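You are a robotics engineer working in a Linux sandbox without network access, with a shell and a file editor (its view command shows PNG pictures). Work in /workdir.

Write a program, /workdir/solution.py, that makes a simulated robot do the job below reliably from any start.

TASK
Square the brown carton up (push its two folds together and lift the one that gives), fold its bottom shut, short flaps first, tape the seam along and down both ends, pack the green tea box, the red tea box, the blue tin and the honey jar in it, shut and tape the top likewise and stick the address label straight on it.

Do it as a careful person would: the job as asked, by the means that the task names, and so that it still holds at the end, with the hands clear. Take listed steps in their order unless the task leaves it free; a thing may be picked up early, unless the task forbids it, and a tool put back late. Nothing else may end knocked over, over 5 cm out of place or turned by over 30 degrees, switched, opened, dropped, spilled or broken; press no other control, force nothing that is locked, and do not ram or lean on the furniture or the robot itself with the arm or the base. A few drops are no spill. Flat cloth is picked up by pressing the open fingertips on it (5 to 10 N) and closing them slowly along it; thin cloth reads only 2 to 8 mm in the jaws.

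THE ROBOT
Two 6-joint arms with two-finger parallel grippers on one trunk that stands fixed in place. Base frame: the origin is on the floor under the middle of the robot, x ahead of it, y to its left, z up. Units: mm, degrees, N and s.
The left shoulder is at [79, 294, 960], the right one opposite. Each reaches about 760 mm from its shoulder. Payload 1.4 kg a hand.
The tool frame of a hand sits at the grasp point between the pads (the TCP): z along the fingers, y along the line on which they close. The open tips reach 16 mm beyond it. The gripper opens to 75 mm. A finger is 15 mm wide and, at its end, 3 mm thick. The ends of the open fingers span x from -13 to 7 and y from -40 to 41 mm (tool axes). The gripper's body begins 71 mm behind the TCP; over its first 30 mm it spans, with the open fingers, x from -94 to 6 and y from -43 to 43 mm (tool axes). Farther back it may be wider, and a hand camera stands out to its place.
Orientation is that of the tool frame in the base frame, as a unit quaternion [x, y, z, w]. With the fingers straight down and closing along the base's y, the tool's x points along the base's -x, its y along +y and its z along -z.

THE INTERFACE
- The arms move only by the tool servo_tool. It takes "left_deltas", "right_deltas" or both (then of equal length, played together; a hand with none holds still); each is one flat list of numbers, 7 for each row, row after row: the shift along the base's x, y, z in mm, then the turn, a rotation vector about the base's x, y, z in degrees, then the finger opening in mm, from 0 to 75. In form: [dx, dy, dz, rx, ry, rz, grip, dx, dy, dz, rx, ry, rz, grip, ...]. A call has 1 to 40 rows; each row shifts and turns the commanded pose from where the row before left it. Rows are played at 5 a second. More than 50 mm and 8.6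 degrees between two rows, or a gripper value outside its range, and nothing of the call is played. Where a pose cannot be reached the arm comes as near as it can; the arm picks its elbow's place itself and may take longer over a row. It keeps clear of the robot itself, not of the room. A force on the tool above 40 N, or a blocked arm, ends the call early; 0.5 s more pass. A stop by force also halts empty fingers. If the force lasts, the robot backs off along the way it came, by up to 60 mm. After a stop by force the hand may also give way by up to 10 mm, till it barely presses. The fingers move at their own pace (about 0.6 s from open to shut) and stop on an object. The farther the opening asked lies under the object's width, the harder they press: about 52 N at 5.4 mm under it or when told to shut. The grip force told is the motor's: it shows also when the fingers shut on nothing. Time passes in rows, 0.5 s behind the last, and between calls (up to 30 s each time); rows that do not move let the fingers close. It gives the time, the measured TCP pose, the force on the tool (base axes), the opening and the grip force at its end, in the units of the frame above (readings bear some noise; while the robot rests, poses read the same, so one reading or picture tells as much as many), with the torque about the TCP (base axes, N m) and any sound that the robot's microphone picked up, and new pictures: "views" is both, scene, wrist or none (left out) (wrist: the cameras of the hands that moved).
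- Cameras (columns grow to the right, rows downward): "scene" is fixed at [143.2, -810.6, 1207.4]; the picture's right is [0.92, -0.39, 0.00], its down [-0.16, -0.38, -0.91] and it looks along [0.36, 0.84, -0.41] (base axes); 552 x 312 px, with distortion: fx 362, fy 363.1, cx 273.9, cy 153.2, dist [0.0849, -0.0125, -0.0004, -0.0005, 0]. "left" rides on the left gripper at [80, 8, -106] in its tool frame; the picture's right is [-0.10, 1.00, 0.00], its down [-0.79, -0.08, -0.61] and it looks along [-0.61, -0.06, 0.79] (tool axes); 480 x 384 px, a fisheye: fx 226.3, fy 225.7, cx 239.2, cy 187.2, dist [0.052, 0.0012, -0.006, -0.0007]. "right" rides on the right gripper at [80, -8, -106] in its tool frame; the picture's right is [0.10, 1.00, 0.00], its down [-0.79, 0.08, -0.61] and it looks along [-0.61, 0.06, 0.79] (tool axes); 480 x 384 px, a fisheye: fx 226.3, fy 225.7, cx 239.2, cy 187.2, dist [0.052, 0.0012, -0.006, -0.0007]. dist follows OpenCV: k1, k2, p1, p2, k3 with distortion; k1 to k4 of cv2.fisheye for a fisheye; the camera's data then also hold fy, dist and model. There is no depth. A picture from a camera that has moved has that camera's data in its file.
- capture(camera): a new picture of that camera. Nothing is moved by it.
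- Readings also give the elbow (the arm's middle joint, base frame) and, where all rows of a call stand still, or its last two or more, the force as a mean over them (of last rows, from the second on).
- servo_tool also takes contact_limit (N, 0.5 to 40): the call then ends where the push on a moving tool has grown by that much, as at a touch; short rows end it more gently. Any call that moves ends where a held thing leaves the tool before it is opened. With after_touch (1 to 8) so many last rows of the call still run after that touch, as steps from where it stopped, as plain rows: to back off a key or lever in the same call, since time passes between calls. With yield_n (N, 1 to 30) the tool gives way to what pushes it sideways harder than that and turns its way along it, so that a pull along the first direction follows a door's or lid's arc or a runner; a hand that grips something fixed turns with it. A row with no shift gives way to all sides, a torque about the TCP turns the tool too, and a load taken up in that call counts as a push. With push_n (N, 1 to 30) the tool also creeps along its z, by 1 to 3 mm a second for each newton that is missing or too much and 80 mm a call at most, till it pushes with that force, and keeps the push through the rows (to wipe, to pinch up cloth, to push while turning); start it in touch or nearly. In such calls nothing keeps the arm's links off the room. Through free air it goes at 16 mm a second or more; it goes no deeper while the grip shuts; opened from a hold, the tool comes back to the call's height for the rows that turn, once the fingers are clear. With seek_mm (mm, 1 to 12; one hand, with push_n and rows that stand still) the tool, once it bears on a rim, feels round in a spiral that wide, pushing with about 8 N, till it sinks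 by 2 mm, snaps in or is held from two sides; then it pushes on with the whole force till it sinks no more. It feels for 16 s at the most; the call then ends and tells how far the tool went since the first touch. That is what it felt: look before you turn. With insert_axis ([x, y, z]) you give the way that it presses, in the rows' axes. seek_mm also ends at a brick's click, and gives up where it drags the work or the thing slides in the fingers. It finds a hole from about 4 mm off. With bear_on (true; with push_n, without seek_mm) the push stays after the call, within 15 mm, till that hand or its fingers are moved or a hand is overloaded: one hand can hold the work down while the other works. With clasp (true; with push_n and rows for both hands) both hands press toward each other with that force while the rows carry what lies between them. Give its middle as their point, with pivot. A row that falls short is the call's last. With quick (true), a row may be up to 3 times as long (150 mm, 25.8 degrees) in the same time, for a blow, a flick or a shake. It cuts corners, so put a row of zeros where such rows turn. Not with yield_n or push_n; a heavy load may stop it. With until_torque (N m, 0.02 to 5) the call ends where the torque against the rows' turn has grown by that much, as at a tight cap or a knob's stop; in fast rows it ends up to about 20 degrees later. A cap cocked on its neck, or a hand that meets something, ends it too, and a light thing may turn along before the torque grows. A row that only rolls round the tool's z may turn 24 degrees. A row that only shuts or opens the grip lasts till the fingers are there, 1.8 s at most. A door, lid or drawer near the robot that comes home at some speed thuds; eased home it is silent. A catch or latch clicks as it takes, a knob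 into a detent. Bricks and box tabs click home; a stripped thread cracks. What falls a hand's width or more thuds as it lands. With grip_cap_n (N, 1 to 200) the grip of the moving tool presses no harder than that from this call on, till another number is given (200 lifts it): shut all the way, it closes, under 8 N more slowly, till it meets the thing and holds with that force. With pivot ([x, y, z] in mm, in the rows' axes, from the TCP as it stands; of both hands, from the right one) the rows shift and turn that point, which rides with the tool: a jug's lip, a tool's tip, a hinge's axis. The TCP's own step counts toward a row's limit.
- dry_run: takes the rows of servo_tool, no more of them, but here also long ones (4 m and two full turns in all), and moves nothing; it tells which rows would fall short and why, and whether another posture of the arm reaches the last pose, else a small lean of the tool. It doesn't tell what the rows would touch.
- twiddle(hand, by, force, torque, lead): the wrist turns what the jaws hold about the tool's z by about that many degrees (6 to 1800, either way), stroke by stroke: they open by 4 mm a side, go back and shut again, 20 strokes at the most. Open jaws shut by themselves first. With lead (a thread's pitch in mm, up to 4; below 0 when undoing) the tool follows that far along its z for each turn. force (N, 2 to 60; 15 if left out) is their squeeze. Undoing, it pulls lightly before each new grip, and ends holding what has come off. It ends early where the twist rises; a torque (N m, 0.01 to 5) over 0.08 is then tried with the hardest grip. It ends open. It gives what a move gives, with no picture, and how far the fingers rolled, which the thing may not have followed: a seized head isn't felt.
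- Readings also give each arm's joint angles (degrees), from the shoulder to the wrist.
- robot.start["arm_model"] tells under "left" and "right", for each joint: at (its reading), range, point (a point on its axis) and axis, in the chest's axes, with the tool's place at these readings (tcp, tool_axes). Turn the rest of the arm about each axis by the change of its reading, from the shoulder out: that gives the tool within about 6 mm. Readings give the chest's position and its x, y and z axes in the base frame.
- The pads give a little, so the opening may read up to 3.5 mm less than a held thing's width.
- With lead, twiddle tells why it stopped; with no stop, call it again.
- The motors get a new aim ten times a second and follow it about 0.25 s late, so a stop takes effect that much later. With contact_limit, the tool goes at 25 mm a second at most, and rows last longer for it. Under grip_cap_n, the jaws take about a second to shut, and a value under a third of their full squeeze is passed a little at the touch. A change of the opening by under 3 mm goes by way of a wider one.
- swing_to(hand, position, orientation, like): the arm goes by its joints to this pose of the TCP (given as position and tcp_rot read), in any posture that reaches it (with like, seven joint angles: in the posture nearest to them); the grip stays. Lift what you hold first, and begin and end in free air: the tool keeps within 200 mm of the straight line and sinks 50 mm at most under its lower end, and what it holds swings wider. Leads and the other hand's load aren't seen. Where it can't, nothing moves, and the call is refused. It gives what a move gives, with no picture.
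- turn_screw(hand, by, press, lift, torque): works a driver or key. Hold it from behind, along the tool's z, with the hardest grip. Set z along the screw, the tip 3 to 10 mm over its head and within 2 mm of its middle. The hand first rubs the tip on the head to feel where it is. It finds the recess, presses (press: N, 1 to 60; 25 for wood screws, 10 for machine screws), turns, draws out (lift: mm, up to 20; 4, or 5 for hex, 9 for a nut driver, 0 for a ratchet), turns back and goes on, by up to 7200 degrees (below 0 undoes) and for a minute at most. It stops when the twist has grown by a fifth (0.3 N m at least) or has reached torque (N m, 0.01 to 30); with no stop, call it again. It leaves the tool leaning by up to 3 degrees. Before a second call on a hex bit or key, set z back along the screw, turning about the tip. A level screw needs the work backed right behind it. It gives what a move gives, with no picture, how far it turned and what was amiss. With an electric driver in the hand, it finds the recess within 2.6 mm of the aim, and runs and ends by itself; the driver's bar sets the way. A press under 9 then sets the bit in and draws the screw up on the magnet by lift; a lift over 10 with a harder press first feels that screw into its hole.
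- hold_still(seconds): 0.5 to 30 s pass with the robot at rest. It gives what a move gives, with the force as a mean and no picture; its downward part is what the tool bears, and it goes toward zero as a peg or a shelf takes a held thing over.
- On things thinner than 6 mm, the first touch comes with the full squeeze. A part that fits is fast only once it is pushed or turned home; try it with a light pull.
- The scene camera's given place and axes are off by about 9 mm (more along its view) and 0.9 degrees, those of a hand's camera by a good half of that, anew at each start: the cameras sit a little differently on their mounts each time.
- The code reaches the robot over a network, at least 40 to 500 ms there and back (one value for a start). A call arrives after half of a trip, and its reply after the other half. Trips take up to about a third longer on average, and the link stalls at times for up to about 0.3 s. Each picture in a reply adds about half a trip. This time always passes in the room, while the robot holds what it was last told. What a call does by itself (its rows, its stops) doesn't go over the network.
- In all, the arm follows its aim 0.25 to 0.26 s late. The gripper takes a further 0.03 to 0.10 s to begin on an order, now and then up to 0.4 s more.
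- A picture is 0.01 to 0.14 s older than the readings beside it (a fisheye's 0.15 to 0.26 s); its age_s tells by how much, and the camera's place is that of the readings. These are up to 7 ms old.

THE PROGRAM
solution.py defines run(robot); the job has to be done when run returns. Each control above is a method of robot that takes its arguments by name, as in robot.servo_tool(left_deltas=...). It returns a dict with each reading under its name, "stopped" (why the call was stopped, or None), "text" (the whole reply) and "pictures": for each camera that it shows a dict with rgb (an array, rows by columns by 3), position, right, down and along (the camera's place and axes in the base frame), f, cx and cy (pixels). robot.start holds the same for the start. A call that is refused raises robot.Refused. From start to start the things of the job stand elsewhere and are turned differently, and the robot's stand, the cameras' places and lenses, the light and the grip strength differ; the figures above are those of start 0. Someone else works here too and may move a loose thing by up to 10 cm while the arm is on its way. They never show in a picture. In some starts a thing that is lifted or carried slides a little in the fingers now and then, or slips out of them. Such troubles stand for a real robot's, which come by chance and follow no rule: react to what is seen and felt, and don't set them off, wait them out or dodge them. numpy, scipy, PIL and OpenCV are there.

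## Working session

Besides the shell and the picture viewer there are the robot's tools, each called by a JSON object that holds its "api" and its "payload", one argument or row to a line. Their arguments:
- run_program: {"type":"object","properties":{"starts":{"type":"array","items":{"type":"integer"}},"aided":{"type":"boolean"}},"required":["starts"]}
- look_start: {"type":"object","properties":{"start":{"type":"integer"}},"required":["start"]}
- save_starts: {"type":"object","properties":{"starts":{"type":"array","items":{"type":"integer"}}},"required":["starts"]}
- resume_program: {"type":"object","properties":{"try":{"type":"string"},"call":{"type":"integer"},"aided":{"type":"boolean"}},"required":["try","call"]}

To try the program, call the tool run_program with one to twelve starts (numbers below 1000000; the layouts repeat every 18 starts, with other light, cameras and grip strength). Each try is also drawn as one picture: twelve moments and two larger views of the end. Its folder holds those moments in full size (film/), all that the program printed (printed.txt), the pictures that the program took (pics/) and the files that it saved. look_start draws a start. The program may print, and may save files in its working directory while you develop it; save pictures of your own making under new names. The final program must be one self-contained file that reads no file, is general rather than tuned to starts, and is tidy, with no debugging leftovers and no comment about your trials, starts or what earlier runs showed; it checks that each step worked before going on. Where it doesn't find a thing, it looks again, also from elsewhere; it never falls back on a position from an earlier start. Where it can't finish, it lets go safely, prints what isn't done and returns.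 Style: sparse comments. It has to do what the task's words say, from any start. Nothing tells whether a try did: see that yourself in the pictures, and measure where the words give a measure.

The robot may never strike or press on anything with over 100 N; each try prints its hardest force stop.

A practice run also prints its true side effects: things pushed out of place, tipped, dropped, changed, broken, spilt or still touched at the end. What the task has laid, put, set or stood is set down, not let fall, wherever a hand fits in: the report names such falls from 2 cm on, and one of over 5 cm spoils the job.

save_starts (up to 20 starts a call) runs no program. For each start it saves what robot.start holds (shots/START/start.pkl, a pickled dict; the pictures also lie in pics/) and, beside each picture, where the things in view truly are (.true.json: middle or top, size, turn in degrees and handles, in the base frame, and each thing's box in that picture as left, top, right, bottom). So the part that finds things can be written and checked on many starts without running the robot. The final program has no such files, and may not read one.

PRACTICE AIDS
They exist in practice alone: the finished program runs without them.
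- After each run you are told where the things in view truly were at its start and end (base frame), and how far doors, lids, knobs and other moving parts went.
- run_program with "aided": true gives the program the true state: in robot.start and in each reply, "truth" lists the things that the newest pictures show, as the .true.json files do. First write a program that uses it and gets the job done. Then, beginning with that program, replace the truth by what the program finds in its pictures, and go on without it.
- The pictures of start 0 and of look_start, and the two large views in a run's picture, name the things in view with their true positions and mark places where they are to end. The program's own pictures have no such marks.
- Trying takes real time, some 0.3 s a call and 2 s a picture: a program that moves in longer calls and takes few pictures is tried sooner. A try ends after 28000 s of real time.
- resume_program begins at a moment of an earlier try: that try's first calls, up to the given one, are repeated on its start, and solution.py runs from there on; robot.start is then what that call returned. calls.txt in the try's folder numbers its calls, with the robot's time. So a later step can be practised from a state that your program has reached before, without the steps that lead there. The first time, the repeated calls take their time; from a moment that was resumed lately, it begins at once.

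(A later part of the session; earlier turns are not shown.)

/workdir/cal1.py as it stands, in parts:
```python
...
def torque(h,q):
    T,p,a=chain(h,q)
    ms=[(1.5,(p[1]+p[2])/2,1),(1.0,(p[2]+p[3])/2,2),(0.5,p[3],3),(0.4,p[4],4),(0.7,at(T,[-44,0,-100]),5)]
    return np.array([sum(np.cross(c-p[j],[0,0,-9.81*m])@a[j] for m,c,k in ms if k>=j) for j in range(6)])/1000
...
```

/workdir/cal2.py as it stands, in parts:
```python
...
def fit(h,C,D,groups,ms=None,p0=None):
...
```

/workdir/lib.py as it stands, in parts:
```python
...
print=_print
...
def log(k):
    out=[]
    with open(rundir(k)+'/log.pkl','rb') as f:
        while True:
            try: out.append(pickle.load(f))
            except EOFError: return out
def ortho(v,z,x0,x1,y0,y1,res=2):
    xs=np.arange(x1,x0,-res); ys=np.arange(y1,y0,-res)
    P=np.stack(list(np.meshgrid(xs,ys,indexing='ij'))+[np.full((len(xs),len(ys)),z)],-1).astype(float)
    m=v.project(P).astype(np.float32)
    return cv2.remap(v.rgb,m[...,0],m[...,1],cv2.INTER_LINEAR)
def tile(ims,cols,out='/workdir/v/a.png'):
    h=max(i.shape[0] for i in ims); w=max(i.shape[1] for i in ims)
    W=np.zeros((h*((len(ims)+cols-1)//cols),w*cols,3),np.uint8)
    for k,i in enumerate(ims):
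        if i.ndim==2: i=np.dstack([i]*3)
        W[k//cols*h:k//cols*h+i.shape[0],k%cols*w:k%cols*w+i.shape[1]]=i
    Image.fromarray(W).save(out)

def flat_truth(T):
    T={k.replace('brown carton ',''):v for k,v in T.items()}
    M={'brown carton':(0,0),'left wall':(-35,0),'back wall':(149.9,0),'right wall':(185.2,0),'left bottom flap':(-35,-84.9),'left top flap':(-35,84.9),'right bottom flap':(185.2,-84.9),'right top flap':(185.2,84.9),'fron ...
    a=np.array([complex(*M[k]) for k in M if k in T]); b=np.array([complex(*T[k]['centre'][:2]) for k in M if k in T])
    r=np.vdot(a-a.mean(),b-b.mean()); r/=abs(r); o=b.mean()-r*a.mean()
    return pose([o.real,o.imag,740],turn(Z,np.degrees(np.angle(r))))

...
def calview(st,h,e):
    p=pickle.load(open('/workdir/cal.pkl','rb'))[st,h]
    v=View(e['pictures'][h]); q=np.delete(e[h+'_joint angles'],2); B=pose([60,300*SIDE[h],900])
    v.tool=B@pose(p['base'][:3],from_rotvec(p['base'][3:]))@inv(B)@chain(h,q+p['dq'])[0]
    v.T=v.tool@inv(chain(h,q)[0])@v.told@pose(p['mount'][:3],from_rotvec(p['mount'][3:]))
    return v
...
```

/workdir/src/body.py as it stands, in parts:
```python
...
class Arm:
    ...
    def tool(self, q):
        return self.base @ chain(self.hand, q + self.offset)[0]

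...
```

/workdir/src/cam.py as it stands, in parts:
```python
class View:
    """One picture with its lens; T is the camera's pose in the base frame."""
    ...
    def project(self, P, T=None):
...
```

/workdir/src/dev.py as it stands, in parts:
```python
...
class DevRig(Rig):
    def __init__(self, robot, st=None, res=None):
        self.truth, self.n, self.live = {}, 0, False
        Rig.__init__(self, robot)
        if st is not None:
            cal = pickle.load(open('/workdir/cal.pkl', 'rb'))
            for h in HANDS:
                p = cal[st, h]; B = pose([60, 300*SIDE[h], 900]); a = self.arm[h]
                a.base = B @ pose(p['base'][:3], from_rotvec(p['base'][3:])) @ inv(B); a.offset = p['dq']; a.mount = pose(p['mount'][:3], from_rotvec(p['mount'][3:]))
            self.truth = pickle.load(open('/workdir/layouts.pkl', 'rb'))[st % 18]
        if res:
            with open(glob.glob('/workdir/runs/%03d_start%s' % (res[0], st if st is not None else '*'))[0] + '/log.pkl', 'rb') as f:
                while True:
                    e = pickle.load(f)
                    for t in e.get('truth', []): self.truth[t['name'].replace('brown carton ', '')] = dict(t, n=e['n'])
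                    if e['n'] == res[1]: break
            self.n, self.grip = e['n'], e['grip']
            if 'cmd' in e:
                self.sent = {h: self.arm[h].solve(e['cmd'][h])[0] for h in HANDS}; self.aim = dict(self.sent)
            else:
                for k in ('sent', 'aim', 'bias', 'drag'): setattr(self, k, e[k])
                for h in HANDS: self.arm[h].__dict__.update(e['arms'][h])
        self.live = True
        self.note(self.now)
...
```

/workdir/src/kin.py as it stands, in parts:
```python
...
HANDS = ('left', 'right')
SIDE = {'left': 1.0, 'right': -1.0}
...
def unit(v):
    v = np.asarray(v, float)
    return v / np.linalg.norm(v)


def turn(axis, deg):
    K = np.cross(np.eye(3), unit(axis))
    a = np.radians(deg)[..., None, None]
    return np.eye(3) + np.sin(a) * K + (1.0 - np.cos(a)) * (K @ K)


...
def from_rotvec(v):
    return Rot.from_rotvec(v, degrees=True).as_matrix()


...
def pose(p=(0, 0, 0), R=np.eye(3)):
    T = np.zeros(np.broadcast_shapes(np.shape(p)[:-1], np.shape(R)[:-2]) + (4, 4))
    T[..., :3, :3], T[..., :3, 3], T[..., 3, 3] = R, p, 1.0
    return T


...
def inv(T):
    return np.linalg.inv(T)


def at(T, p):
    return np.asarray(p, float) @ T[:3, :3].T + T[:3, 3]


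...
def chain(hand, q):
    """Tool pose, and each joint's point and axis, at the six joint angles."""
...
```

{"api": "run_program", "payload": {
  "starts": [10,11,12,13,14,15,16,17],
  "aided": true
}}

```text
start 10: the program ran to its end; ended at 110 s after 30 calls; force stops 0; side effects: none; picture: runs/050_start10/film.png
truly, at the start (base frame, mm): brown carton middle [362.0, -166.0, 742.0], turned -84.0 degrees; green tea box middle [391.0, 185.0, 760.0], turned -161.0 degrees; brown carton inside top [318.0, -170.0, 818.0], turned -84.0 degrees; red tea box middle [238.0, 136.0, 760.0], turned 26.0 degrees; blue tin middle [400.0, 80.0, 760.0], turned 10.0 degrees; honey jar middle [506.0, 158.0, 760.0], turned -4.0 degrees; address label middle [484.0, 60.0, 815.0], turned -90.0 degrees; brown carton left bottom flap middle [274.0, -140.0, 748.0], turned to 0.0 degrees (shut 90.0, open 0.0); brown carton left wall middle [359.0, -131.0, 748.0], turned to 2.0 degrees (shut 90.0, open 0.0); brown carton front bottom flap middle [274.0, -175.0, 742.0], turned to 0.0 degrees (shut 90.0, open 0.0); label feeder middle [510.0, 60.0, 777.0], turned -90.0 degrees; brown carton left top flap middle [443.0, -122.0, 748.0], turned to 0.0 degrees (shut 90.0, open 0.0); brown carton front top flap middle [451.0, -156.0, 742.0], turned to 0.0 degrees (shut 90.0, open 0.0); brown carton back bottom flap middle [290.0, -324.0, 751.0], turned to 0.0 degrees (shut 90.0, open 0.0); brown carton back wall middle [378.0, -315.0, 751.0], turned to 178.0 degrees (shut 90.0, open 0.0); brown carton right bottom flap middle [298.0, -359.0, 744.0], turned to -0.0 degrees (shut 90.0, open 0.0)
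truly, at the end (base frame, mm): brown carton middle [362.0, -166.0, 742.0], turned -84.0 degrees; green tea box middle [391.0, 185.0, 760.0], turned -161.0 degrees; brown carton inside top [318.0, -170.0, 818.0], turned -84.0 degrees; red tea box middle [238.0, 136.0, 760.0], turned 26.0 degrees; blue tin middle [400.0, 80.0, 760.0], turned 10.0 degrees; honey jar middle [506.0, 158.0, 760.0], turned -4.0 degrees; address label middle [484.0, 60.0, 815.0], turned -90.0 degrees; brown carton right bottom flap middle [298.0, -359.0, 744.0], turned to -0.0 degrees (shut 90.0, open 0.0); brown carton right wall middle [382.0, -350.0, 744.0], turned to 2.0 degrees (shut 90.0, open 0.0); brown carton back bottom flap middle [290.0, -324.0, 751.0], turned to 0.0 degrees (shut 90.0, open 0.0); brown carton back wall middle [378.0, -315.0, 751.0], turned to 178.0 degrees (shut 90.0, open 0.0); red tape gun middle [368.0, -616.0, 769.0], turned 10.0 degrees; brown carton right top flap middle [467.0, -341.0, 744.0], turned to -0.0 degrees (shut 90.0, open 0.0); brown carton back top flap middle [467.0, -305.0, 751.0], turned to 0.0 degrees (shut 90.0, open 0.0); brown carton front bottom flap middle [274.0, -175.0, 742.0], turned to 0.0 degrees (shut 90.0, open 0.0); carton leaflet middle [663.0, -300.0, 873.0], turned -90.0 degrees
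truly, parts that move: brown carton left bottom flap turns from 90 (shut) to 0 (open) degrees: 0 at the start, 0 to 0 on the way, 0 at the end; brown carton left wall turns from 90 (shut) to 0 (open) degrees: 2 at the start, 2 to 2 on the way, 2 at the end; brown carton front bottom flap turns from 90 (shut) to 0 (open) degrees: 0 at the start, 0 to 0 on the way, 0 at the end; brown carton left top flap turns from 90 (shut) to 0 (open) degrees: 0 at the start, 0 to 0 on the way, 0 at the end; brown carton front top flap turns from 90 (shut) to 0 (open) degrees: 0 at the start, 0 to 0 on the way, 0 at the end; brown carton back bottom flap turns from 90 (shut) to 0 (open) degrees: 0 at the start, 0 to 0 on the way, 0 at the end; brown carton back wall turns from 90 (shut) to 0 (open) degrees: 178 at the start, 178 to 178 on the way, 178 at the end; brown carton right bottom flap turns from 90 (shut) to 0 (open) degrees: -0 at the start, -0 to -0 on the way, -0 at the end

start 11: the program ran to its end; ended at 106 s after 30 calls; force stops 0; side effects: none; picture: runs/050_start11/film.png
truly, at the start (base frame, mm): brown carton middle [523.0, -248.0, 742.0], turned -86.0 degrees; green tea box middle [635.0, 121.0, 760.0], turned -61.0 degrees; brown carton inside top [479.0, -252.0, 818.0], turned -86.0 degrees; red tea box middle [513.0, 134.0, 760.0], turned 55.0 degrees; blue tin middle [452.0, -45.0, 760.0], turned -126.0 degrees; honey jar middle [406.0, 113.0, 760.0], turned -31.0 degrees; address label middle [583.0, -39.0, 815.0], turned -76.0 degrees; brown carton left bottom flap middle [436.0, -220.0, 748.0], turned to 0.0 degrees (shut 90.0, open 0.0); brown carton front bottom flap middle [435.0, -255.0, 742.0], turned to 0.0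 degrees (shut 90.0, open 0.0); brown carton left wall middle [520.0, -213.0, 748.0], turned to 2.0 degrees (shut 90.0, open 0.0); brown carton back bottom flap middle [446.0, -405.0, 751.0], turned to 0.0 degrees (shut 90.0, open 0.0); brown carton right bottom flap middle [453.0, -439.0, 744.0], turned to -0.0 degrees (shut 90.0, open 0.0); brown carton back wall middle [535.0, -398.0, 751.0], turned to 178.0 degrees (shut 90.0, open 0.0); brown carton left top flap middle [605.0, -207.0, 748.0], turned to 0.0 degrees (shut 90.0, open 0.0); brown carton front top flap middle [612.0, -242.0, 742.0], turned to 0.0 degrees (shut 90.0, open 0.0); brown carton right wall middle [537.0, -433.0, 744.0], turned to 2.0 degrees (shut 90.0, open 0.0)
truly, at the end (base frame, mm): brown carton middle [523.0, -248.0, 742.0], turned -86.0 degrees; green tea box middle [635.0, 121.0, 760.0], turned -61.0 degrees; brown carton inside top [479.0, -252.0, 818.0], turned -86.0 degrees; red tea box middle [513.0, 134.0, 760.0], turned 55.0 degrees; blue tin middle [452.0, -45.0, 760.0], turned -126.0 degrees; honey jar middle [406.0, 113.0, 760.0], turned -31.0 degrees; address label middle [583.0, -39.0, 815.0], turned -76.0 degrees; brown carton back bottom flap middle [446.0, -405.0, 751.0], turned to 0.0 degrees (shut 90.0, open 0.0); brown carton right bottom flap middle [453.0, -439.0, 744.0], turned to -0.0 degrees (shut 90.0, open 0.0); brown carton back wall middle [535.0, -398.0, 751.0], turned to 178.0 degrees (shut 90.0, open 0.0); brown carton right wall middle [537.0, -433.0, 744.0], turned to 2.0 degrees (shut 90.0, open 0.0); brown carton front bottom flap middle [435.0, -255.0, 742.0], turned to 0.0 degrees (shut 90.0, open 0.0); brown carton left bottom flap middle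 [436.0, -220.0, 748.0], turned to 0.0 degrees (shut 90.0, open 0.0); brown carton left wall middle [520.0, -213.0, 748.0], turned to 2.0 degrees (shut 90.0, open 0.0); brown carton back top flap middle [623.0, -391.0, 751.0], turned to 0.0 degrees (shut 90.0, open 0.0); brown carton right top flap middle [622.0, -426.0, 744.0], turned to -0.0 degrees (shut 90.0, open 0.0)
truly, parts that move: brown carton left bottom flap turns from 90 (shut) to 0 (open) degrees: 0 at the start, 0 to 0 on the way, 0 at the end; brown carton front bottom flap turns from 90 (shut) to 0 (open) degrees: 0 at the start, 0 to 0 on the way, 0 at the end; brown carton left wall turns from 90 (shut) to 0 (open) degrees: 2 at the start, 2 to 2 on the way, 2 at the end; brown carton back bottom flap turns from 90 (shut) to 0 (open) degrees: 0 at the start, 0 to 0 on the way, 0 at the end; brown carton right bottom flap turns from 90 (shut) to 0 (open) degrees: -0 at the start, -0 to -0 on the way, -0 at the end; brown carton back wall turns from 90 (shut) to 0 (open) degrees: 178 at the start, 178 to 178 on the way, 178 at the end; brown carton left top flap turns from 90 (shut) to 0 (open) degrees: 0 at the start, 0 to 0 on the way, 0 at the end; brown carton front top flap turns from 90 (shut) to 0 (open) degrees: 0 at the start, 0 to 0 on the way, 0 at the end

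start 12: the program ran to its end; ended at 105 s after 30 calls; force stops 0; side effects: none; picture: runs/050_start12/film.png
truly, at the start (base frame, mm): brown carton middle [327.0, -201.0, 742.0], turned -86.0 degrees; green tea box middle [251.0, 0.0, 760.0], turned 98.0 degrees; brown carton inside top [282.0, -205.0, 818.0], turned -86.0 degrees; red tea box middle [289.0, 144.0, 760.0], turned 130.0 degrees; blue tin middle [339.0, -16.0, 760.0], turned -156.0 degrees; honey jar middle [421.0, 225.0, 760.0], turned 180.0 degrees; address label middle [541.0, 54.0, 815.0], turned -58.0 degrees; brown carton left wall middle [324.0, -166.0, 748.0], turned to 2.0 degrees (shut 90.0, open 0.0); brown carton left top flap middle [409.0, -160.0, 748.0], turned to 0.0 degrees (shut 90.0, open 0.0); brown carton front top flap middle [415.0, -195.0, 742.0], turned to 0.0 degrees (shut 90.0, open 0.0); brown carton left bottom flap middle [239.0, -173.0, 748.0], turned to 0.0 degrees (shut 90.0, open 0.0); brown carton front bottom flap middle [238.0, -208.0, 742.0], turned to 0.0 degrees (shut 90.0, open 0.0); brown carton back wall middle [338.0, -351.0, 751.0], turned to 178.0 degrees (shut 90.0, open 0.0); brown carton back top flap middle [427.0, -344.0, 751.0], turned to 0.0 degrees (shut 90.0, open 0.0); brown carton back bottom flap middle [249.0, -358.0, 751.0], turned to 0.0 degrees (shut 90.0, open 0.0); brown carton right wall middle [341.0, -386.0, 744.0], turned to 2.0 degrees (shut 90.0, open 0.0)
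truly, at the end (base frame, mm): brown carton middle [327.0, -201.0, 742.0], turned -86.0 degrees; green tea box middle [251.0, 0.0, 760.0], turned 98.0 degrees; brown carton inside top [282.0, -205.0, 818.0], turned -86.0 degrees; red tea box middle [289.0, 144.0, 760.0], turned 130.0 degrees; blue tin middle [339.0, -16.0, 760.0], turned -156.0 degrees; honey jar middle [421.0, 225.0, 760.0], turned 180.0 degrees; address label middle [541.0, 54.0, 815.0], turned -58.0 degrees; brown carton right wall middle [341.0, -386.0, 744.0], turned to 2.0 degrees (shut 90.0, open 0.0); brown carton back wall middle [338.0, -351.0, 751.0], turned to 178.0 degrees (shut 90.0, open 0.0); brown carton right bottom flap middle [256.0, -392.0, 744.0], turned to -0.0 degrees (shut 90.0, open 0.0); brown carton back bottom flap middle [249.0, -358.0, 751.0], turned to 0.0 degrees (shut 90.0, open 0.0); brown carton right top flap middle [425.0, -379.0, 744.0], turned to -0.0 degrees (shut 90.0, open 0.0); brown carton back top flap middle [427.0, -344.0, 751.0], turned to 0.0 degrees (shut 90.0, open 0.0); red tape gun middle [432.0, -585.0, 769.0], turned 10.0 degrees; brown carton front bottom flap middle [238.0, -208.0, 742.0], turned to 0.0 degrees (shut 90.0, open 0.0); brown carton front top flap middle [415.0, -195.0, 742.0], turned to 0.0 degrees (shut 90.0, open 0.0)
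truly, parts that move: brown carton left wall turns from 90 (shut) to 0 (open) degrees: 2 at the start, 2 to 2 on the way, 2 at the end; brown carton left top flap turns from 90 (shut) to 0 (open) degrees: 0 at the start, 0 to 0 on the way, 0 at the end; brown carton front top flap turns from 90 (shut) to 0 (open) degrees: 0 at the start, 0 to 0 on the way, 0 at the end; brown carton left bottom flap turns from 90 (shut) to 0 (open) degrees: 0 at the start, 0 to 0 on the way, 0 at the end; brown carton front bottom flap turns from 90 (shut) to 0 (open) degrees: 0 at the start, 0 to 0 on the way, 0 at the end; brown carton back wall turns from 90 (shut) to 0 (open) degrees: 178 at the start, 178 to 178 on the way, 178 at the end; brown carton back top flap turns from 90 (shut) to 0 (open) degrees: 0 at the start, 0 to 0 on the way, 0 at the end; brown carton back bottom flap turns from 90 (shut) to 0 (open) degrees: 0 at the start, 0 to 0 on the way, 0 at the end

start 13: the program ran to its end; ended at 110 s after 30 calls; force stops 0; side effects: none; picture: runs/050_start13/film.png
truly, at the start (base frame, mm): green tea box middle [424.0, 234.0, 760.0], turned 103.0 degrees; brown carton inside top [476.0, -62.0, 818.0], turned -98.0 degrees; red tea box middle [540.0, 278.0, 760.0], turned 96.0 degrees; blue tin middle [459.0, 132.0, 760.0], turned -4.0 degrees; honey jar middle [668.0, 44.0, 760.0], turned -41.0 degrees; address label middle [678.0, 189.0, 815.0], turned -109.0 degrees; brown carton back bottom flap middle [411.0, -205.0, 751.0], turned to 0.0 degrees (shut 90.0, open 0.0); brown carton front bottom flap middle [432.0, -56.0, 742.0], turned to 0.0 degrees (shut 90.0, open 0.0); brown carton right bottom flap middle [411.0, -240.0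, 744.0], turned to -0.0 degrees (shut 90.0, open 0.0); brown carton left bottom flap middle [441.0, -22.0, 748.0], turned to 0.0 degrees (shut 90.0, open 0.0); brown carton back wall middle [499.0, -217.0, 751.0], turned to 178.0 degrees (shut 90.0, open 0.0); brown carton right wall middle [495.0, -252.0, 744.0], turned to 2.0 degrees (shut 90.0, open 0.0); brown carton left wall middle [525.0, -34.0, 748.0], turned to 2.0 degrees (shut 90.0, open 0.0); brown carton back top flap middle [587.0, -229.0, 751.0], turned to 0.0 degrees (shut 90.0, open 0.0); brown carton front top flap middle [608.0, -81.0, 742.0], turned to 0.0 degrees (shut 90.0, open 0.0); brown carton right top flap middle [579.0, -263.0, 744.0], turned to -0.0 degrees (shut 90.0, open 0.0)
truly, at the end (base frame, mm): brown carton middle [520.0, -68.0, 742.0], turned -98.0 degrees; green tea box middle [424.0, 234.0, 760.0], turned 103.0 degrees; brown carton inside top [476.0, -62.0, 818.0], turned -98.0 degrees; red tea box middle [540.0, 278.0, 760.0], turned 96.0 degrees; blue tin middle [459.0, 132.0, 760.0], turned -4.0 degrees; honey jar middle [668.0, 44.0, 760.0], turned -41.0 degrees; address label middle [678.0, 189.0, 815.0], turned -109.0 degrees; red tape gun middle [524.0, -496.0, 769.0], turned 33.0 degrees; brown carton right bottom flap middle [411.0, -240.0, 744.0], turned to -0.0 degrees (shut 90.0, open 0.0); brown carton back bottom flap middle [411.0, -205.0, 751.0], turned to 0.0 degrees (shut 90.0, open 0.0); brown carton right wall middle [495.0, -252.0, 744.0], turned to 2.0 degrees (shut 90.0, open 0.0); brown carton back wall middle [499.0, -217.0, 751.0], turned to 178.0 degrees (shut 90.0, open 0.0); brown carton right top flap middle [579.0, -263.0, 744.0], turned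 to -0.0 degrees (shut 90.0, open 0.0); brown carton back top flap middle [587.0, -229.0, 751.0], turned to 0.0 degrees (shut 90.0, open 0.0)
truly, parts that move: brown carton back bottom flap turns from 90 (shut) to 0 (open) degrees: 0 at the start, 0 to 0 on the way, 0 at the end; brown carton front bottom flap turns from 90 (shut) to 0 (open) degrees: 0 at the start, 0 to 0 on the way, 0 at the end; brown carton right bottom flap turns from 90 (shut) to 0 (open) degrees: -0 at the start, -0 to -0 on the way, -0 at the end; brown carton left bottom flap turns from 90 (shut) to 0 (open) degrees: 0 at the start, 0 to 0 on the way, 0 at the end; brown carton back wall turns from 90 (shut) to 0 (open) degrees: 178 at the start, 178 to 178 on the way, 178 at the end; brown carton right wall turns from 90 (shut) to 0 (open) degrees: 2 at the start, 2 to 2 on the way, 2 at the end; brown carton left wall turns from 90 (shut) to 0 (open) degrees: 2 at the start, 2 to 2 on the way, 2 at the end; brown carton back top flap turns from 90 (shut) to 0 (open) degrees: 0 at the start, 0 to 0 on the way, 0 at the end

start 14: the program ran to its end; ended at 108 s after 30 calls; force stops 0; side effects: none; picture: runs/050_start14/film.png
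truly, at the start (base frame, mm): brown carton middle [484.0, -188.0, 742.0], turned -91.0 degrees; green tea box middle [437.0, 43.0, 760.0], turned 144.0 degrees; brown carton inside top [440.0, -188.0, 818.0], turned -91.0 degrees; red tea box middle [564.0, 10.0, 760.0], turned 17.0 degrees; blue tin middle [498.0, 157.0, 760.0], turned 112.0 degrees; honey jar middle [565.0, 248.0, 760.0], turned 3.0 degrees; address label middle [652.0, 144.0, 815.0], turned -79.0 degrees; brown carton left bottom flap middle [400.0, -152.0, 748.0], turned to 0.0 degrees (shut 90.0, open 0.0); brown carton front bottom flap middle [396.0, -188.0, 742.0], turned to 0.0 degrees (shut 90.0, open 0.0); brown carton left wall middle [485.0, -153.0, 748.0], turned to 2.0 degrees (shut 90.0, open 0.0); brown carton back bottom flap middle [394.0, -337.0, 751.0], turned to 0.0 degrees (shut 90.0, open 0.0); brown carton right bottom flap middle [398.0, -373.0, 744.0], turned to -0.0 degrees (shut 90.0, open 0.0); brown carton back wall middle [483.0, -338.0, 751.0], turned to 178.0 degrees (shut 90.0, open 0.0); brown carton left top flap middle [570.0, -154.0, 748.0], turned to 0.0 degrees (shut 90.0, open 0.0); brown carton front top flap middle [573.0, -189.0, 742.0], turned to 0.0 degrees (shut 90.0, open 0.0); label feeder middle [677.0, 149.0, 777.0], turned -79.0 degrees
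truly, at the end (base frame, mm): brown carton middle [484.0, -188.0, 742.0], turned -91.0 degrees; green tea box middle [437.0, 43.0, 760.0], turned 144.0 degrees; brown carton inside top [440.0, -188.0, 818.0], turned -91.0 degrees; red tea box middle [564.0, 10.0, 760.0], turned 17.0 degrees; blue tin middle [498.0, 157.0, 760.0], turned 112.0 degrees; honey jar middle [565.0, 248.0, 760.0], turned 3.0 degrees; address label middle [652.0, 144.0, 815.0], turned -79.0 degrees; brown carton right bottom flap middle [398.0, -373.0, 744.0], turned to -0.0 degrees (shut 90.0, open 0.0); brown carton back bottom flap middle [394.0, -337.0, 751.0], turned to 0.0 degrees (shut 90.0, open 0.0); brown carton right wall middle [483.0, -374.0, 744.0], turned to 2.0 degrees (shut 90.0, open 0.0); brown carton back wall middle [483.0, -338.0, 751.0], turned to 178.0 degrees (shut 90.0, open 0.0); red tape gun middle [495.0, -593.0, 769.0], turned 16.0 degrees; brown carton right top flap middle [567.0, -374.0, 744.0], turned to -0.0 degrees (shut 90.0, open 0.0); brown carton back top flap middle [572.0, -339.0, 751.0], turned to 0.0 degrees (shut 90.0, open 0.0); brown carton front bottom flap middle [396.0, -188.0, 742.0], turned to 0.0 degrees (shut 90.0, open 0.0); brown carton left bottom flap middle [400.0, -152.0, 748.0], turned to 0.0 degrees (shut 90.0, open 0.0)
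truly, parts that move: brown carton left bottom flap turns from 90 (shut) to 0 (open) degrees: 0 at the start, 0 to 0 on the way, 0 at the end; brown carton front bottom flap turns from 90 (shut) to 0 (open) degrees: 0 at the start, 0 to 0 on the way, 0 at the end; brown carton left wall turns from 90 (shut) to 0 (open) degrees: 2 at the start, 2 to 2 on the way, 2 at the end; brown carton back bottom flap turns from 90 (shut) to 0 (open) degrees: 0 at the start, 0 to 0 on the way, 0 at the end; brown carton right bottom flap turns from 90 (shut) to 0 (open) degrees: -0 at the start, -0 to -0 on the way, -0 at the end; brown carton back wall turns from 90 (shut) to 0 (open) degrees: 178 at the start, 178 to 178 on the way, 178 at the end; brown carton left top flap turns from 90 (shut) to 0 (open) degrees: 0 at the start, 0 to 0 on the way, 0 at the end; brown carton front top flap turns from 90 (shut) to 0 (open) degrees: 0 at the start, 0 to 0 on the way, 0 at the end

start 15: the program ran to its end; ended at 109 s after 30 calls; force stops 0; side effects: none; picture: runs/050_start15/film.png
truly, at the start (base frame, mm): green tea box middle [336.0, 21.0, 760.0], turned 25.0 degrees; brown carton inside top [453.0, -203.0, 818.0], turned -114.0 degrees; red tea box middle [351.0, 187.0, 760.0], turned -129.0 degrees; blue tin middle [473.0, 202.0, 760.0], turned 53.0 degrees; honey jar middle [436.0, 17.0, 760.0], turned -40.0 degrees; address label middle [617.0, 64.0, 815.0], turned -119.0 degrees; brown carton front bottom flap middle [412.0, -186.0, 742.0], turned to 0.0 degrees (shut 90.0, open 0.0); brown carton left bottom flap middle [430.0, -155.0, 748.0], turned to 0.0 degrees (shut 90.0, open 0.0); brown carton back bottom flap middle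 [352.0, -323.0, 751.0], turned to 0.0 degrees (shut 90.0, open 0.0); brown carton right bottom flap middle [342.0, -357.0, 744.0], turned to -0.0 degrees (shut 90.0, open 0.0); brown carton left wall middle [508.0, -189.0, 748.0], turned to 2.0 degrees (shut 90.0, open 0.0); brown carton back wall middle [434.0, -359.0, 751.0], turned to 178.0 degrees (shut 90.0, open 0.0); brown carton right wall middle [419.0, -391.0, 744.0], turned to 2.0 degrees (shut 90.0, open 0.0); label feeder middle [639.0, 51.0, 777.0], turned -119.0 degrees; brown carton left top flap middle [586.0, -223.0, 748.0], turned to 0.0 degrees (shut 90.0, open 0.0); brown carton front top flap middle [575.0, -257.0, 742.0], turned to 0.0 degrees (shut 90.0, open 0.0)
truly, at the end (base frame, mm): brown carton middle [494.0, -221.0, 742.0], turned -114.0 degrees; green tea box middle [336.0, 21.0, 760.0], turned 25.0 degrees; brown carton inside top [453.0, -203.0, 818.0], turned -114.0 degrees; red tea box middle [351.0, 187.0, 760.0], turned -129.0 degrees; blue tin middle [473.0, 202.0, 760.0], turned 53.0 degrees; honey jar middle [436.0, 17.0, 760.0], turned -40.0 degrees; address label middle [617.0, 64.0, 815.0], turned -119.0 degrees; brown carton right bottom flap middle [342.0, -357.0, 744.0], turned to -0.0 degrees (shut 90.0, open 0.0); brown carton back bottom flap middle [352.0, -323.0, 751.0], turned to 0.0 degrees (shut 90.0, open 0.0); brown carton right wall middle [419.0, -391.0, 744.0], turned to 2.0 degrees (shut 90.0, open 0.0); brown carton back wall middle [434.0, -359.0, 751.0], turned to 178.0 degrees (shut 90.0, open 0.0); brown carton right top flap middle [497.0, -425.0, 744.0], turned to -0.0 degrees (shut 90.0, open 0.0); brown carton back top flap middle [515.0,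 -394.0, 751.0], turned to 0.0 degrees (shut 90.0, open 0.0); brown carton front bottom flap middle [412.0, -186.0, 742.0], turned to 0.0 degrees (shut 90.0, open 0.0); brown carton left bottom flap middle [430.0, -155.0, 748.0], turned to 0.0 degrees (shut 90.0, open 0.0); red tape gun middle [552.0, -624.0, 769.0], turned -6.0 degrees
truly, parts that move: brown carton front bottom flap turns from 90 (shut) to 0 (open) degrees: 0 at the start, 0 to 0 on the way, 0 at the end; brown carton left bottom flap turns from 90 (shut) to 0 (open) degrees: 0 at the start, 0 to 0 on the way, 0 at the end; brown carton back bottom flap turns from 90 (shut) to 0 (open) degrees: 0 at the start, 0 to 0 on the way, 0 at the end; brown carton right bottom flap turns from 90 (shut) to 0 (open) degrees: -0 at the start, -0 to -0 on the way, -0 at the end; brown carton left wall turns from 90 (shut) to 0 (open) degrees: 2 at the start, 2 to 2 on the way, 2 at the end; brown carton back wall turns from 90 (shut) to 0 (open) degrees: 178 at the start, 178 to 178 on the way, 178 at the end; brown carton right wall turns from 90 (shut) to 0 (open) degrees: 2 at the start, 2 to 2 on the way, 2 at the end; brown carton left top flap turns from 90 (shut) to 0 (open) degrees: 0 at the start, 0 to 0 on the way, 0 at the end

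start 16: the program ran to its end; ended at 101 s after 30 calls; force stops 0; side effects: none; picture: runs/050_start16/film.png
truly, at the start (base frame, mm): brown carton middle [465.0, -233.0, 742.0], turned -101.0 degrees; green tea box middle [395.0, 11.0, 760.0], turned 30.0 degrees; brown carton inside top [421.0, -224.0, 818.0], turned -101.0 degrees; red tea box middle [374.0, 123.0, 760.0], turned -111.0 degrees; blue tin middle [509.0, 17.0, 760.0], turned -161.0 degrees; honey jar middle [610.0, -49.0, 760.0], turned 131.0 degrees; address label middle [686.0, 66.0, 815.0], turned -78.0 degrees; brown carton left bottom flap middle [388.0, -182.0, 748.0], turned to 0.0 degrees (shut 90.0, open 0.0); brown carton front bottom flap middle [378.0, -216.0, 742.0], turned to 0.0 degrees (shut 90.0, open 0.0); brown carton left wall middle [472.0, -198.0, 748.0], turned to 2.0 degrees (shut 90.0, open 0.0); brown carton back bottom flap middle [349.0, -363.0, 751.0], turned to 0.0 degrees (shut 90.0, open 0.0); brown carton left top flap middle [555.0, -214.0, 748.0], turned to 0.0 degrees (shut 90.0, open 0.0); brown carton back wall middle [437.0, -380.0, 751.0], turned to 178.0 degrees (shut 90.0, open 0.0); brown carton right bottom flap middle [347.0, -398.0, 744.0], turned to -0.0 degrees (shut 90.0, open 0.0); brown carton front top flap middle [552.0, -250.0, 742.0], turned to 0.0 degrees (shut 90.0, open 0.0); brown carton right wall middle [430.0, -415.0, 744.0], turned to 2.0 degrees (shut 90.0, open 0.0)
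truly, at the end (base frame, mm): brown carton middle [465.0, -233.0, 742.0], turned -101.0 degrees; green tea box middle [395.0, 11.0, 760.0], turned 30.0 degrees; brown carton inside top [421.0, -224.0, 818.0], turned -101.0 degrees; red tea box middle [374.0, 123.0, 760.0], turned -111.0 degrees; blue tin middle [509.0, 17.0, 760.0], turned -161.0 degrees; honey jar middle [610.0, -49.0, 760.0], turned 131.0 degrees; address label middle [686.0, 66.0, 815.0], turned -78.0 degrees; brown carton back bottom flap middle [349.0, -363.0, 751.0], turned to 0.0 degrees (shut 90.0, open 0.0); brown carton right bottom flap middle [347.0, -398.0, 744.0], turned to -0.0 degrees (shut 90.0, open 0.0); brown carton back wall middle [437.0, -380.0, 751.0], turned to 178.0 degrees (shut 90.0, open 0.0); brown carton right wall middle [430.0, -415.0, 744.0], turned to 2.0 degrees (shut 90.0, open 0.0); brown carton right top flap middle [513.0, -431.0, 744.0], turned to -0.0 degrees (shut 90.0, open 0.0); brown carton back top flap middle [524.0, -397.0, 751.0], turned to 0.0 degrees (shut 90.0, open 0.0); brown carton front bottom flap middle [378.0, -216.0, 742.0], turned to 0.0 degrees (shut 90.0, open 0.0); red tape gun middle [519.0, -600.0, 769.0], turned 25.0 degrees; brown carton left bottom flap middle [388.0, -182.0, 748.0], turned to 0.0 degrees (shut 90.0, open 0.0)
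truly, parts that move: brown carton left bottom flap turns from 90 (shut) to 0 (open) degrees: 0 at the start, 0 to 0 on the way, 0 at the end; brown carton front bottom flap turns from 90 (shut) to 0 (open) degrees: 0 at the start, 0 to 0 on the way, 0 at the end; brown carton left wall turns from 90 (shut) to 0 (open) degrees: 2 at the start, 2 to 2 on the way, 2 at the end; brown carton back bottom flap turns from 90 (shut) to 0 (open) degrees: 0 at the start, 0 to 0 on the way, 0 at the end; brown carton left top flap turns from 90 (shut) to 0 (open) degrees: 0 at the start, 0 to 0 on the way, 0 at the end; brown carton back wall turns from 90 (shut) to 0 (open) degrees: 178 at the start, 178 to 178 on the way, 178 at the end; brown carton right bottom flap turns from 90 (shut) to 0 (open) degrees: -0 at the start, -0 to -0 on the way, -0 at the end; brown carton front top flap turns from 90 (shut) to 0 (open) degrees: 0 at the start, 0 to 0 on the way, 0 at the end

start 17: the program ran to its end; ended at 120 s after 30 calls; force stops 0; side effects: none; picture: runs/050_start17/film.png
truly, at the start (base frame, mm): brown carton middle [445.0, -169.0, 742.0], turned -72.0 degrees; green tea box middle [330.0, 68.0, 760.0], turned -24.0 degrees; brown carton inside top [402.0, -183.0, 818.0], turned -72.0 degrees; red tea box middle [362.0, 312.0, 760.0], turned -134.0 degrees; blue tin middle [437.0, 87.0, 760.0], turned -20.0 degrees; honey jar middle [574.0, 79.0, 760.0], turned 72.0 degrees; address label middle [549.0, 242.0, 815.0], turned -113.0 degrees; brown carton left bottom flap middle [353.0, -162.0, 748.0], turned to 0.0 degrees (shut 90.0, open 0.0); brown carton front bottom flap middle [360.0, -197.0, 742.0], turned to 0.0 degrees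 (shut 90.0, open 0.0); brown carton left wall middle [434.0, -136.0, 748.0], turned to 2.0 degrees (shut 90.0, open 0.0); brown carton left top flap middle [514.0, -109.0, 748.0], turned to 0.0 degrees (shut 90.0, open 0.0); brown carton front top flap middle [529.0, -141.0, 742.0], turned to 0.0 degrees (shut 90.0, open 0.0); brown carton back bottom flap middle [408.0, -339.0, 751.0], turned to 0.0 degrees (shut 90.0, open 0.0); brown carton back wall middle [492.0, -311.0, 751.0], turned to 178.0 degrees (shut 90.0, open 0.0); brown carton right bottom flap middle [422.0, -371.0, 744.0], turned to -0.0 degrees (shut 90.0, open 0.0); brown carton right wall middle [503.0, -345.0, 744.0], turned to 2.0 degrees (shut 90.0, open 0.0)
truly, at the end (base frame, mm): brown carton middle [445.0, -169.0, 742.0], turned -72.0 degrees; green tea box middle [330.0, 68.0, 760.0], turned -24.0 degrees; brown carton inside top [402.0, -183.0, 818.0], turned -72.0 degrees; red tea box middle [362.0, 312.0, 760.0], turned -134.0 degrees; blue tin middle [437.0, 87.0, 760.0], turned -20.0 degrees; honey jar middle [574.0, 79.0, 760.0], turned 72.0 degrees; address label middle [549.0, 242.0, 815.0], turned -113.0 degrees; brown carton back bottom flap middle [408.0, -339.0, 751.0], turned to 0.0 degrees (shut 90.0, open 0.0); brown carton right bottom flap middle [422.0, -371.0, 744.0], turned to -0.0 degrees (shut 90.0, open 0.0); brown carton back wall middle [492.0, -311.0, 751.0], turned to 178.0 degrees (shut 90.0, open 0.0); brown carton right wall middle [503.0, -345.0, 744.0], turned to 2.0 degrees (shut 90.0, open 0.0); red tape gun middle [488.0, -560.0, 769.0], turned -15.0 degrees; brown carton front bottom flap middle [360.0, -197.0, 742.0], turned to 0.0 degrees (shut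 90.0, open 0.0); brown carton left bottom flap middle [353.0, -162.0, 748.0], turned to 0.0 degrees (shut 90.0, open 0.0); brown carton back top flap middle [576.0, -283.0, 751.0], turned to 0.0 degrees (shut 90.0, open 0.0); label feeder middle [573.0, 232.0, 777.0], turned -113.0 degrees
truly, parts that move: brown carton left bottom flap turns from 90 (shut) to 0 (open) degrees: 0 at the start, 0 to 0 on the way, 0 at the end; brown carton front bottom flap turns from 90 (shut) to 0 (open) degrees: 0 at the start, 0 to 0 on the way, 0 at the end; brown carton left wall turns from 90 (shut) to 0 (open) degrees: 2 at the start, 2 to 2 on the way, 2 at the end; brown carton left top flap turns from 90 (shut) to 0 (open) degrees: 0 at the start, 0 to 0 on the way, 0 at the end; brown carton front top flap turns from 90 (shut) to 0 (open) degrees: 0 at the start, 0 to 0 on the way, 0 at the end; brown carton back bottom flap turns from 90 (shut) to 0 (open) degrees: 0 at the start, 0 to 0 on the way, 0 at the end; brown carton back wall turns from 90 (shut) to 0 (open) degrees: 178 at the start, 178 to 178 on the way, 178 at the end; brown carton right bottom flap turns from 90 (shut) to 0 (open) degrees: -0 at the start, -0 to -0 on the way, -0 at the end
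```

```bash
cd /workdir; mkdir -p data; cat > t.py <<'E'
from lib import *
lay={}
for st in range(18):
    L=log((48 if st==9 else 49 if st<9 else 50,st)); T={}; V=[]
    for e0,e in zip(L[:1]+L,L):
        for t in e['truth']: T[t['name'].replace('brown carton ','')]=t
        for h in HANDS:
            if h in e['pictures']: V.append((h,np.delete(e[h+'_joint angles'],2),np.delete(e0[h+'_joint angles'],2),e['pictures'][h]))
    lay[st]=T; pickle.dump((T,V),open(f'data/s{st}.pkl','wb'))
    print(st,[(T[k]['centre'][:2],T[k]['yaw']) for k in ('red tape gun','carton leaflet')], L[0]['left_position'],L[0]['right_position'],L[0]['chest position'],L[0]['chest axes'][0][1])
pickle.dump(lay,open('layouts.pkl','wb'))
E
python t.py | sed 's/\.0//g'; df -h /workdir | tail -1; du -sh runs
```

```text
0 [([519, -450], 27), ([812, -166], -91)] [375.5, 184.4, 955.1] [254.5, -95.7, 1005] [0.1, -0, 959.9] 0004
1 [([425, -641], 3), ([706, -317], -94)] [303.3, 137, 954.5] [350.8, -180.1, 955.1] [0.1, -0, 960.1] 0
2 [([368, -616], 10), ([663, -300], -90)] [290.3, 422.7, 1009.5] [291.7, -162.5, 1013.9] [0, -0.1, 960.1] 0
3 [([520, -465], 23), ([808, -203], -93)] [364.9, 217.9, 955.2] [314, -111.7, 990.8] [-0, -0, 960] 0004
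4 [([353, -523], 13), ([620, -157], -98)] [246.3, 481.6, 1024.9] [318.3, -97.4, 955] [0, -0.1, 960] 0
5 [([468, -466], 10), ([763, -150], -90)] [331.7, 214.3, 999.2] [268.7, -48.8, 985.8] [0.1, 0.1, 960.1] 0004
6 [([411, -462], 10), ([705, -238], -92)] [337.8, 202.4, 955.1] [267.1, -58.4, 955.1] [-0.1, -0.1, 960.1] 0004
7 [([545, -587], 11), ([713, -259], -93)] [315, 106.8, 955.4] [357.6, -166.1, 955.4] [-0.1, -0, 960] 0
/dev/vda        252G  2.7G   79G   4% /
1.2G	runsTraceback (most recent call last):
  File "/workdir/t.py", line 10, in <module>
    print(st,[(T[k]['centre'][:2],T[k]['yaw']) for k in ('red tape gun','carton leaflet')], L[0]['left_position'],L[0]['right_position'],L[0]['chest position'],L[0]['chest axes'][0][1])
               ~^^^
KeyError: 'carton leaflet'
```

```bash
cd /workdir && sed -i "s/    print(st,.*/    if st>7: print(st,[(T[k]['centre'][:2],T[k]['yaw']) for k in ('red tape gun','carton leaflet') if k in T], L[0]['left_position'],L[0]['right_position'])/" t.py; python t.py | sed 's/\.0//g'
cat > t2.py <<'E'
from lib import *
ims=[]
for st in range(18):
    T,V=pickle.load(open(f'data/s{st}.pkl','rb')); A=[]
    for h,q,_,pic in V:
        v=View(pic); v.rgb=v.rgb.copy(); v.rgb[150:,70:410]=0; v.rgb[280:]=0
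        if v.T[2,3]>1030: A.append(ortho(v,740,100,950,-850,500,5).astype(float))
    A=np.array(A); A[A.sum(-1)<40]=np.nan
    im=np.nan_to_num(np.nanmedian(A,0)).astype(np.uint8).copy()
    def px(p): return (int((500-p[1])/5),int((950-p[0])/5))
    for k in ('red tape gun','carton leaflet','label feeder'):
        if k in T:
            t=T[k]; F=pose(t['centre'],turn(Z,t['yaw'])); cv2.polylines(im,[np.array([px(at(F,np.array(t['size'])*[a,b,0]/2)) for a,b in((1,1),(1,-1),(-1,-1),(-1,1))])],True,(255,255,0))
    for x in range(200,900,200):
        for y in range(-600,500,200): cv2.circle(im,px((x,y)),1,(255,0,255),-1)
    cv2.putText(im,str(st),(2,12),0,.45,(255,255,255)); ims.append(im)
tile(ims,5)
E
python -W ignore t2.py
```

```text
8 [([563, -574], 17)] [316, 535.7, 955.7] [261.1, -81.9, 996.9]
9 [([346, -628], 1), ([630, -368], -90)] [272.3, 26.9, 956] [287, -270.8, 988.4]
10 [([368, -616], 10), ([663, -300], -90)] [304.6, 137.1, 989] [260.6, -83.2, 1002.4]
11 [([667, -691], -2), ([808, -242], -88)] [284.7, 429.4, 986.2] [342.4, -238.9, 1000]
12 [([432, -585], 10), ([697, -246], -86)] [260.5, 84.1, 990.3] [333.9, -210.6, 985.7]
13 [([524, -496], 33), ([810, -259], -90)] [331.6, 214, 997.2] [310.8, -120.2, 955.5]
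14 [([495, -593], 16), ([809, -213], -87)] [344.9, 194.4, 955.6] [305.3, -134.3, 1006.1]
15 [([552, -624], -6), ([759, -264], -88)] [307.8, 126.5, 955.3] [286.6, -171.1, 1015.1]
16 [([519, -600], 25), ([812, -315], -91)] [287.4, 426.4, 979.8] [348.6, -183.9, 955.3]
17 [([488, -560], -15), ([740, -168], -88)] [248.2, 475.2, 1022.3] [318.1, -102.3, 956]
```

View /workdir/v/a.png

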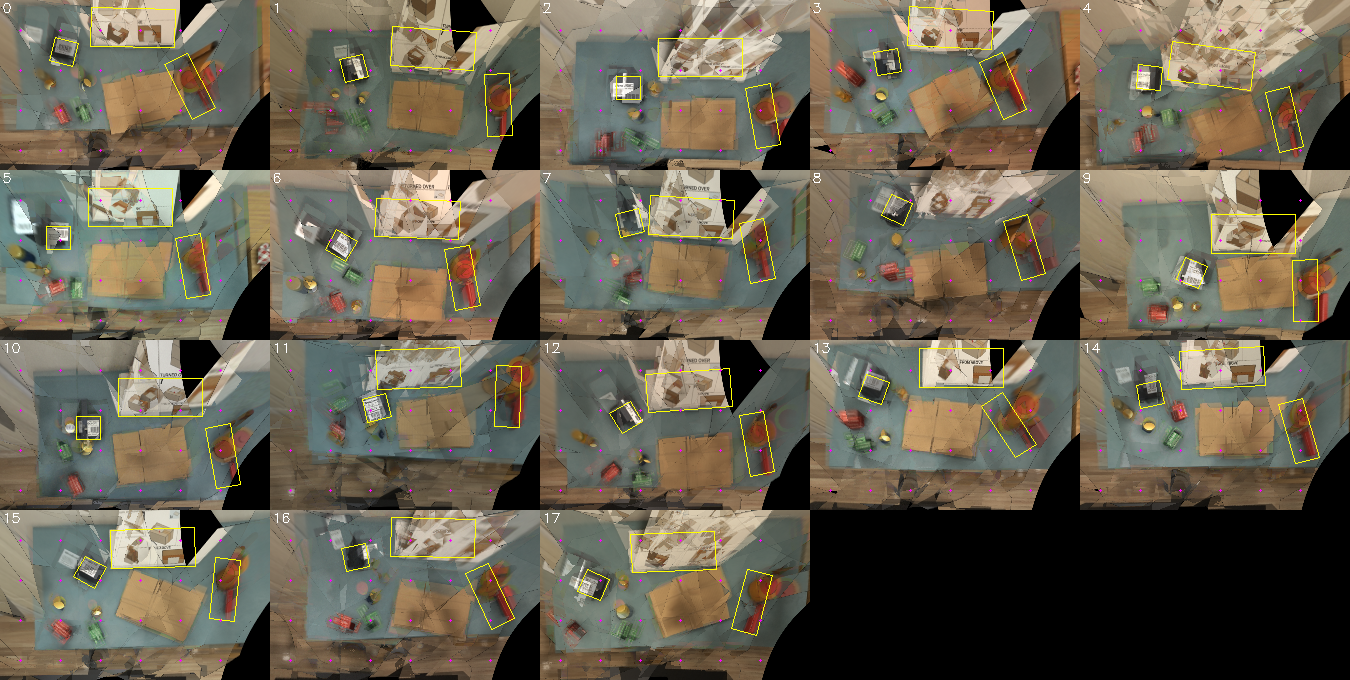

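```bash
cd /workdir && cat > cal3.py <<'E'
from cal2 import *
from multiprocessing import Pool
def job(st):
    T,V=pickle.load(open(f'data/s{st}.pkl','rb')); C=flat_truth(T); out={}
    for h in HANDS:
        D=[]
        for hh,q,q0,pic in V:
            if hh==h:
                v=View(pic); v.f0=v.f; v.c0=v.c; D.append((v,q,inv(chain(h,q)[0])@v.told,torque(h,q),np.sign(q-q0)))
        p,ms,r=fit(h,C,D,['dq','mount','base'])
        for d in D: d[0].rgb=None
        out[st,h]=(p,ms,C,D); print(st,h[0],len(r),np.abs(r).mean().round(2),np.array([d[2][:3,3] for d in D]).std(0).max().round(2),end=' | ',flush=True)
    return out
if __name__=='__main__':
    out={}
    for o in Pool(2).map(job,range(18)): out.update(o)
    pickle.dump(out,open('data/edges.pkl','wb'))
E
time OMP_NUM_THREADS=1 python cal3.py
```

```text
3 l 627 0.59 0.26 | 0 l 561 0.51 0.35 | 3 r 207 0.45 0.4 | 0 r 442 0.5 0.38 | 4 l 569 0.53 0.37 | 4 r 171 0.58 0.3 | 1 l 596 0.53 0.34 | 5 l 695 0.72 0.32 | 1 r 664 0.6 0.27 | 5 r 570 0.74 0.35 | 2 l 668 0.55 0.35 | 6 l 426 0.57 0.42 | 2 r 626 0.47 0.43 | 6 r 166 0.61 0.38 | 9 l 234 0.63 0.32 | 9 r 430 0.58 0.35 | 7 l 680 0.46 0.3 | 10 l 658 0.57 0.37 | 7 r 783 0.5 0.3 | 10 r 748 0.54 0.41 | 8 l 450 0.58 0.45 | 11 l 615 0.54 0.47 | 8 r 516 0.52 0.31 | 11 r 621 0.52 0.38 | 12 l 185 0.69 0.37 | 15 l 661 0.44 0.3 | 12 r 441 0.54 0.33 | 15 r 764 0.51 0.31 | 13 l 655 0.53 0.42 | 16 l 498 0.56 0.35 | 13 r 763 0.57 0.29 | 16 r 608 0.51 0.43 | 14 l 630 0.57 0.28 | 17 l 612 0.63 0.35 | 17 r 619 0.53 0.38 | 14 r 727 0.48 0.39 | 
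real	1m9.063s
user	2m11.289s
sys	0m4.381s
```

```bash
cd /workdir && cat >> lib.py <<'E'
def survey(st,cal=None):
    T,V=pickle.load(open(f'/workdir/data/s{st}.pkl','rb')); out=[]
    cal=cal or pickle.load(open('/workdir/cal.pkl','rb'))
    for h,q,q0,pic in V:
        p=cal[st,h]; v=View(pic); v.hand,v.q,v.q0=h,q,q0; B=pose([60,300*SIDE[h],900])
        v.tool=B@pose(p['base'][:3],from_rotvec(p['base'][3:]))@inv(B)@chain(h,q+p['dq'])[0]
        v.T=v.tool@inv(chain(h,q)[0])@v.told@pose(p['mount'][:3],from_rotvec(p['mount'][3:])); out.append(v)
    return T,out
def tf(t): return pose([*t['centre'][:2],740],turn(Z,t['yaw']))
E
cat > t.py <<'E'
from lib import *
E=pickle.load(open('data/edges.pkl','rb')); pickle.dump({k:v[0] for k,v in E.items()},open('cal.pkl','wb'))
ims=[]
for st in range(18):
    T,V=survey(st)
    for k,(name,z,r) in enumerate([('green tea box',30,70),('red tea box',30,70),('blue tin',25,55),('honey jar',25,50),('label feeder',60,110)]):
        P=at(tf(T[name]),[0,0,z]); best=[]
        for v in V:
            p=v.project(P); d=v.T[:3,3]-P
            if 30<p[1]<130 and 70<p[0]<410: best.append((abs(np.linalg.norm(d)-230)+abs(unit(d)[2]-.85)*300,v,p,np.linalg.norm(d)))
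        if not best: ims.append(np.zeros((100,100,3),np.uint8)); continue
        _,v,p,d=min(best,key=lambda b:b[0]); s=int(2*r*226/d)
        ims.append(cv2.resize(cv2.getRectSubPix(v.rgb,(s,s),tuple(map(float,p))),(100,100),interpolation=cv2.INTER_AREA))
tile(ims,15)
E
python t.py
```

```text
(no output)
```

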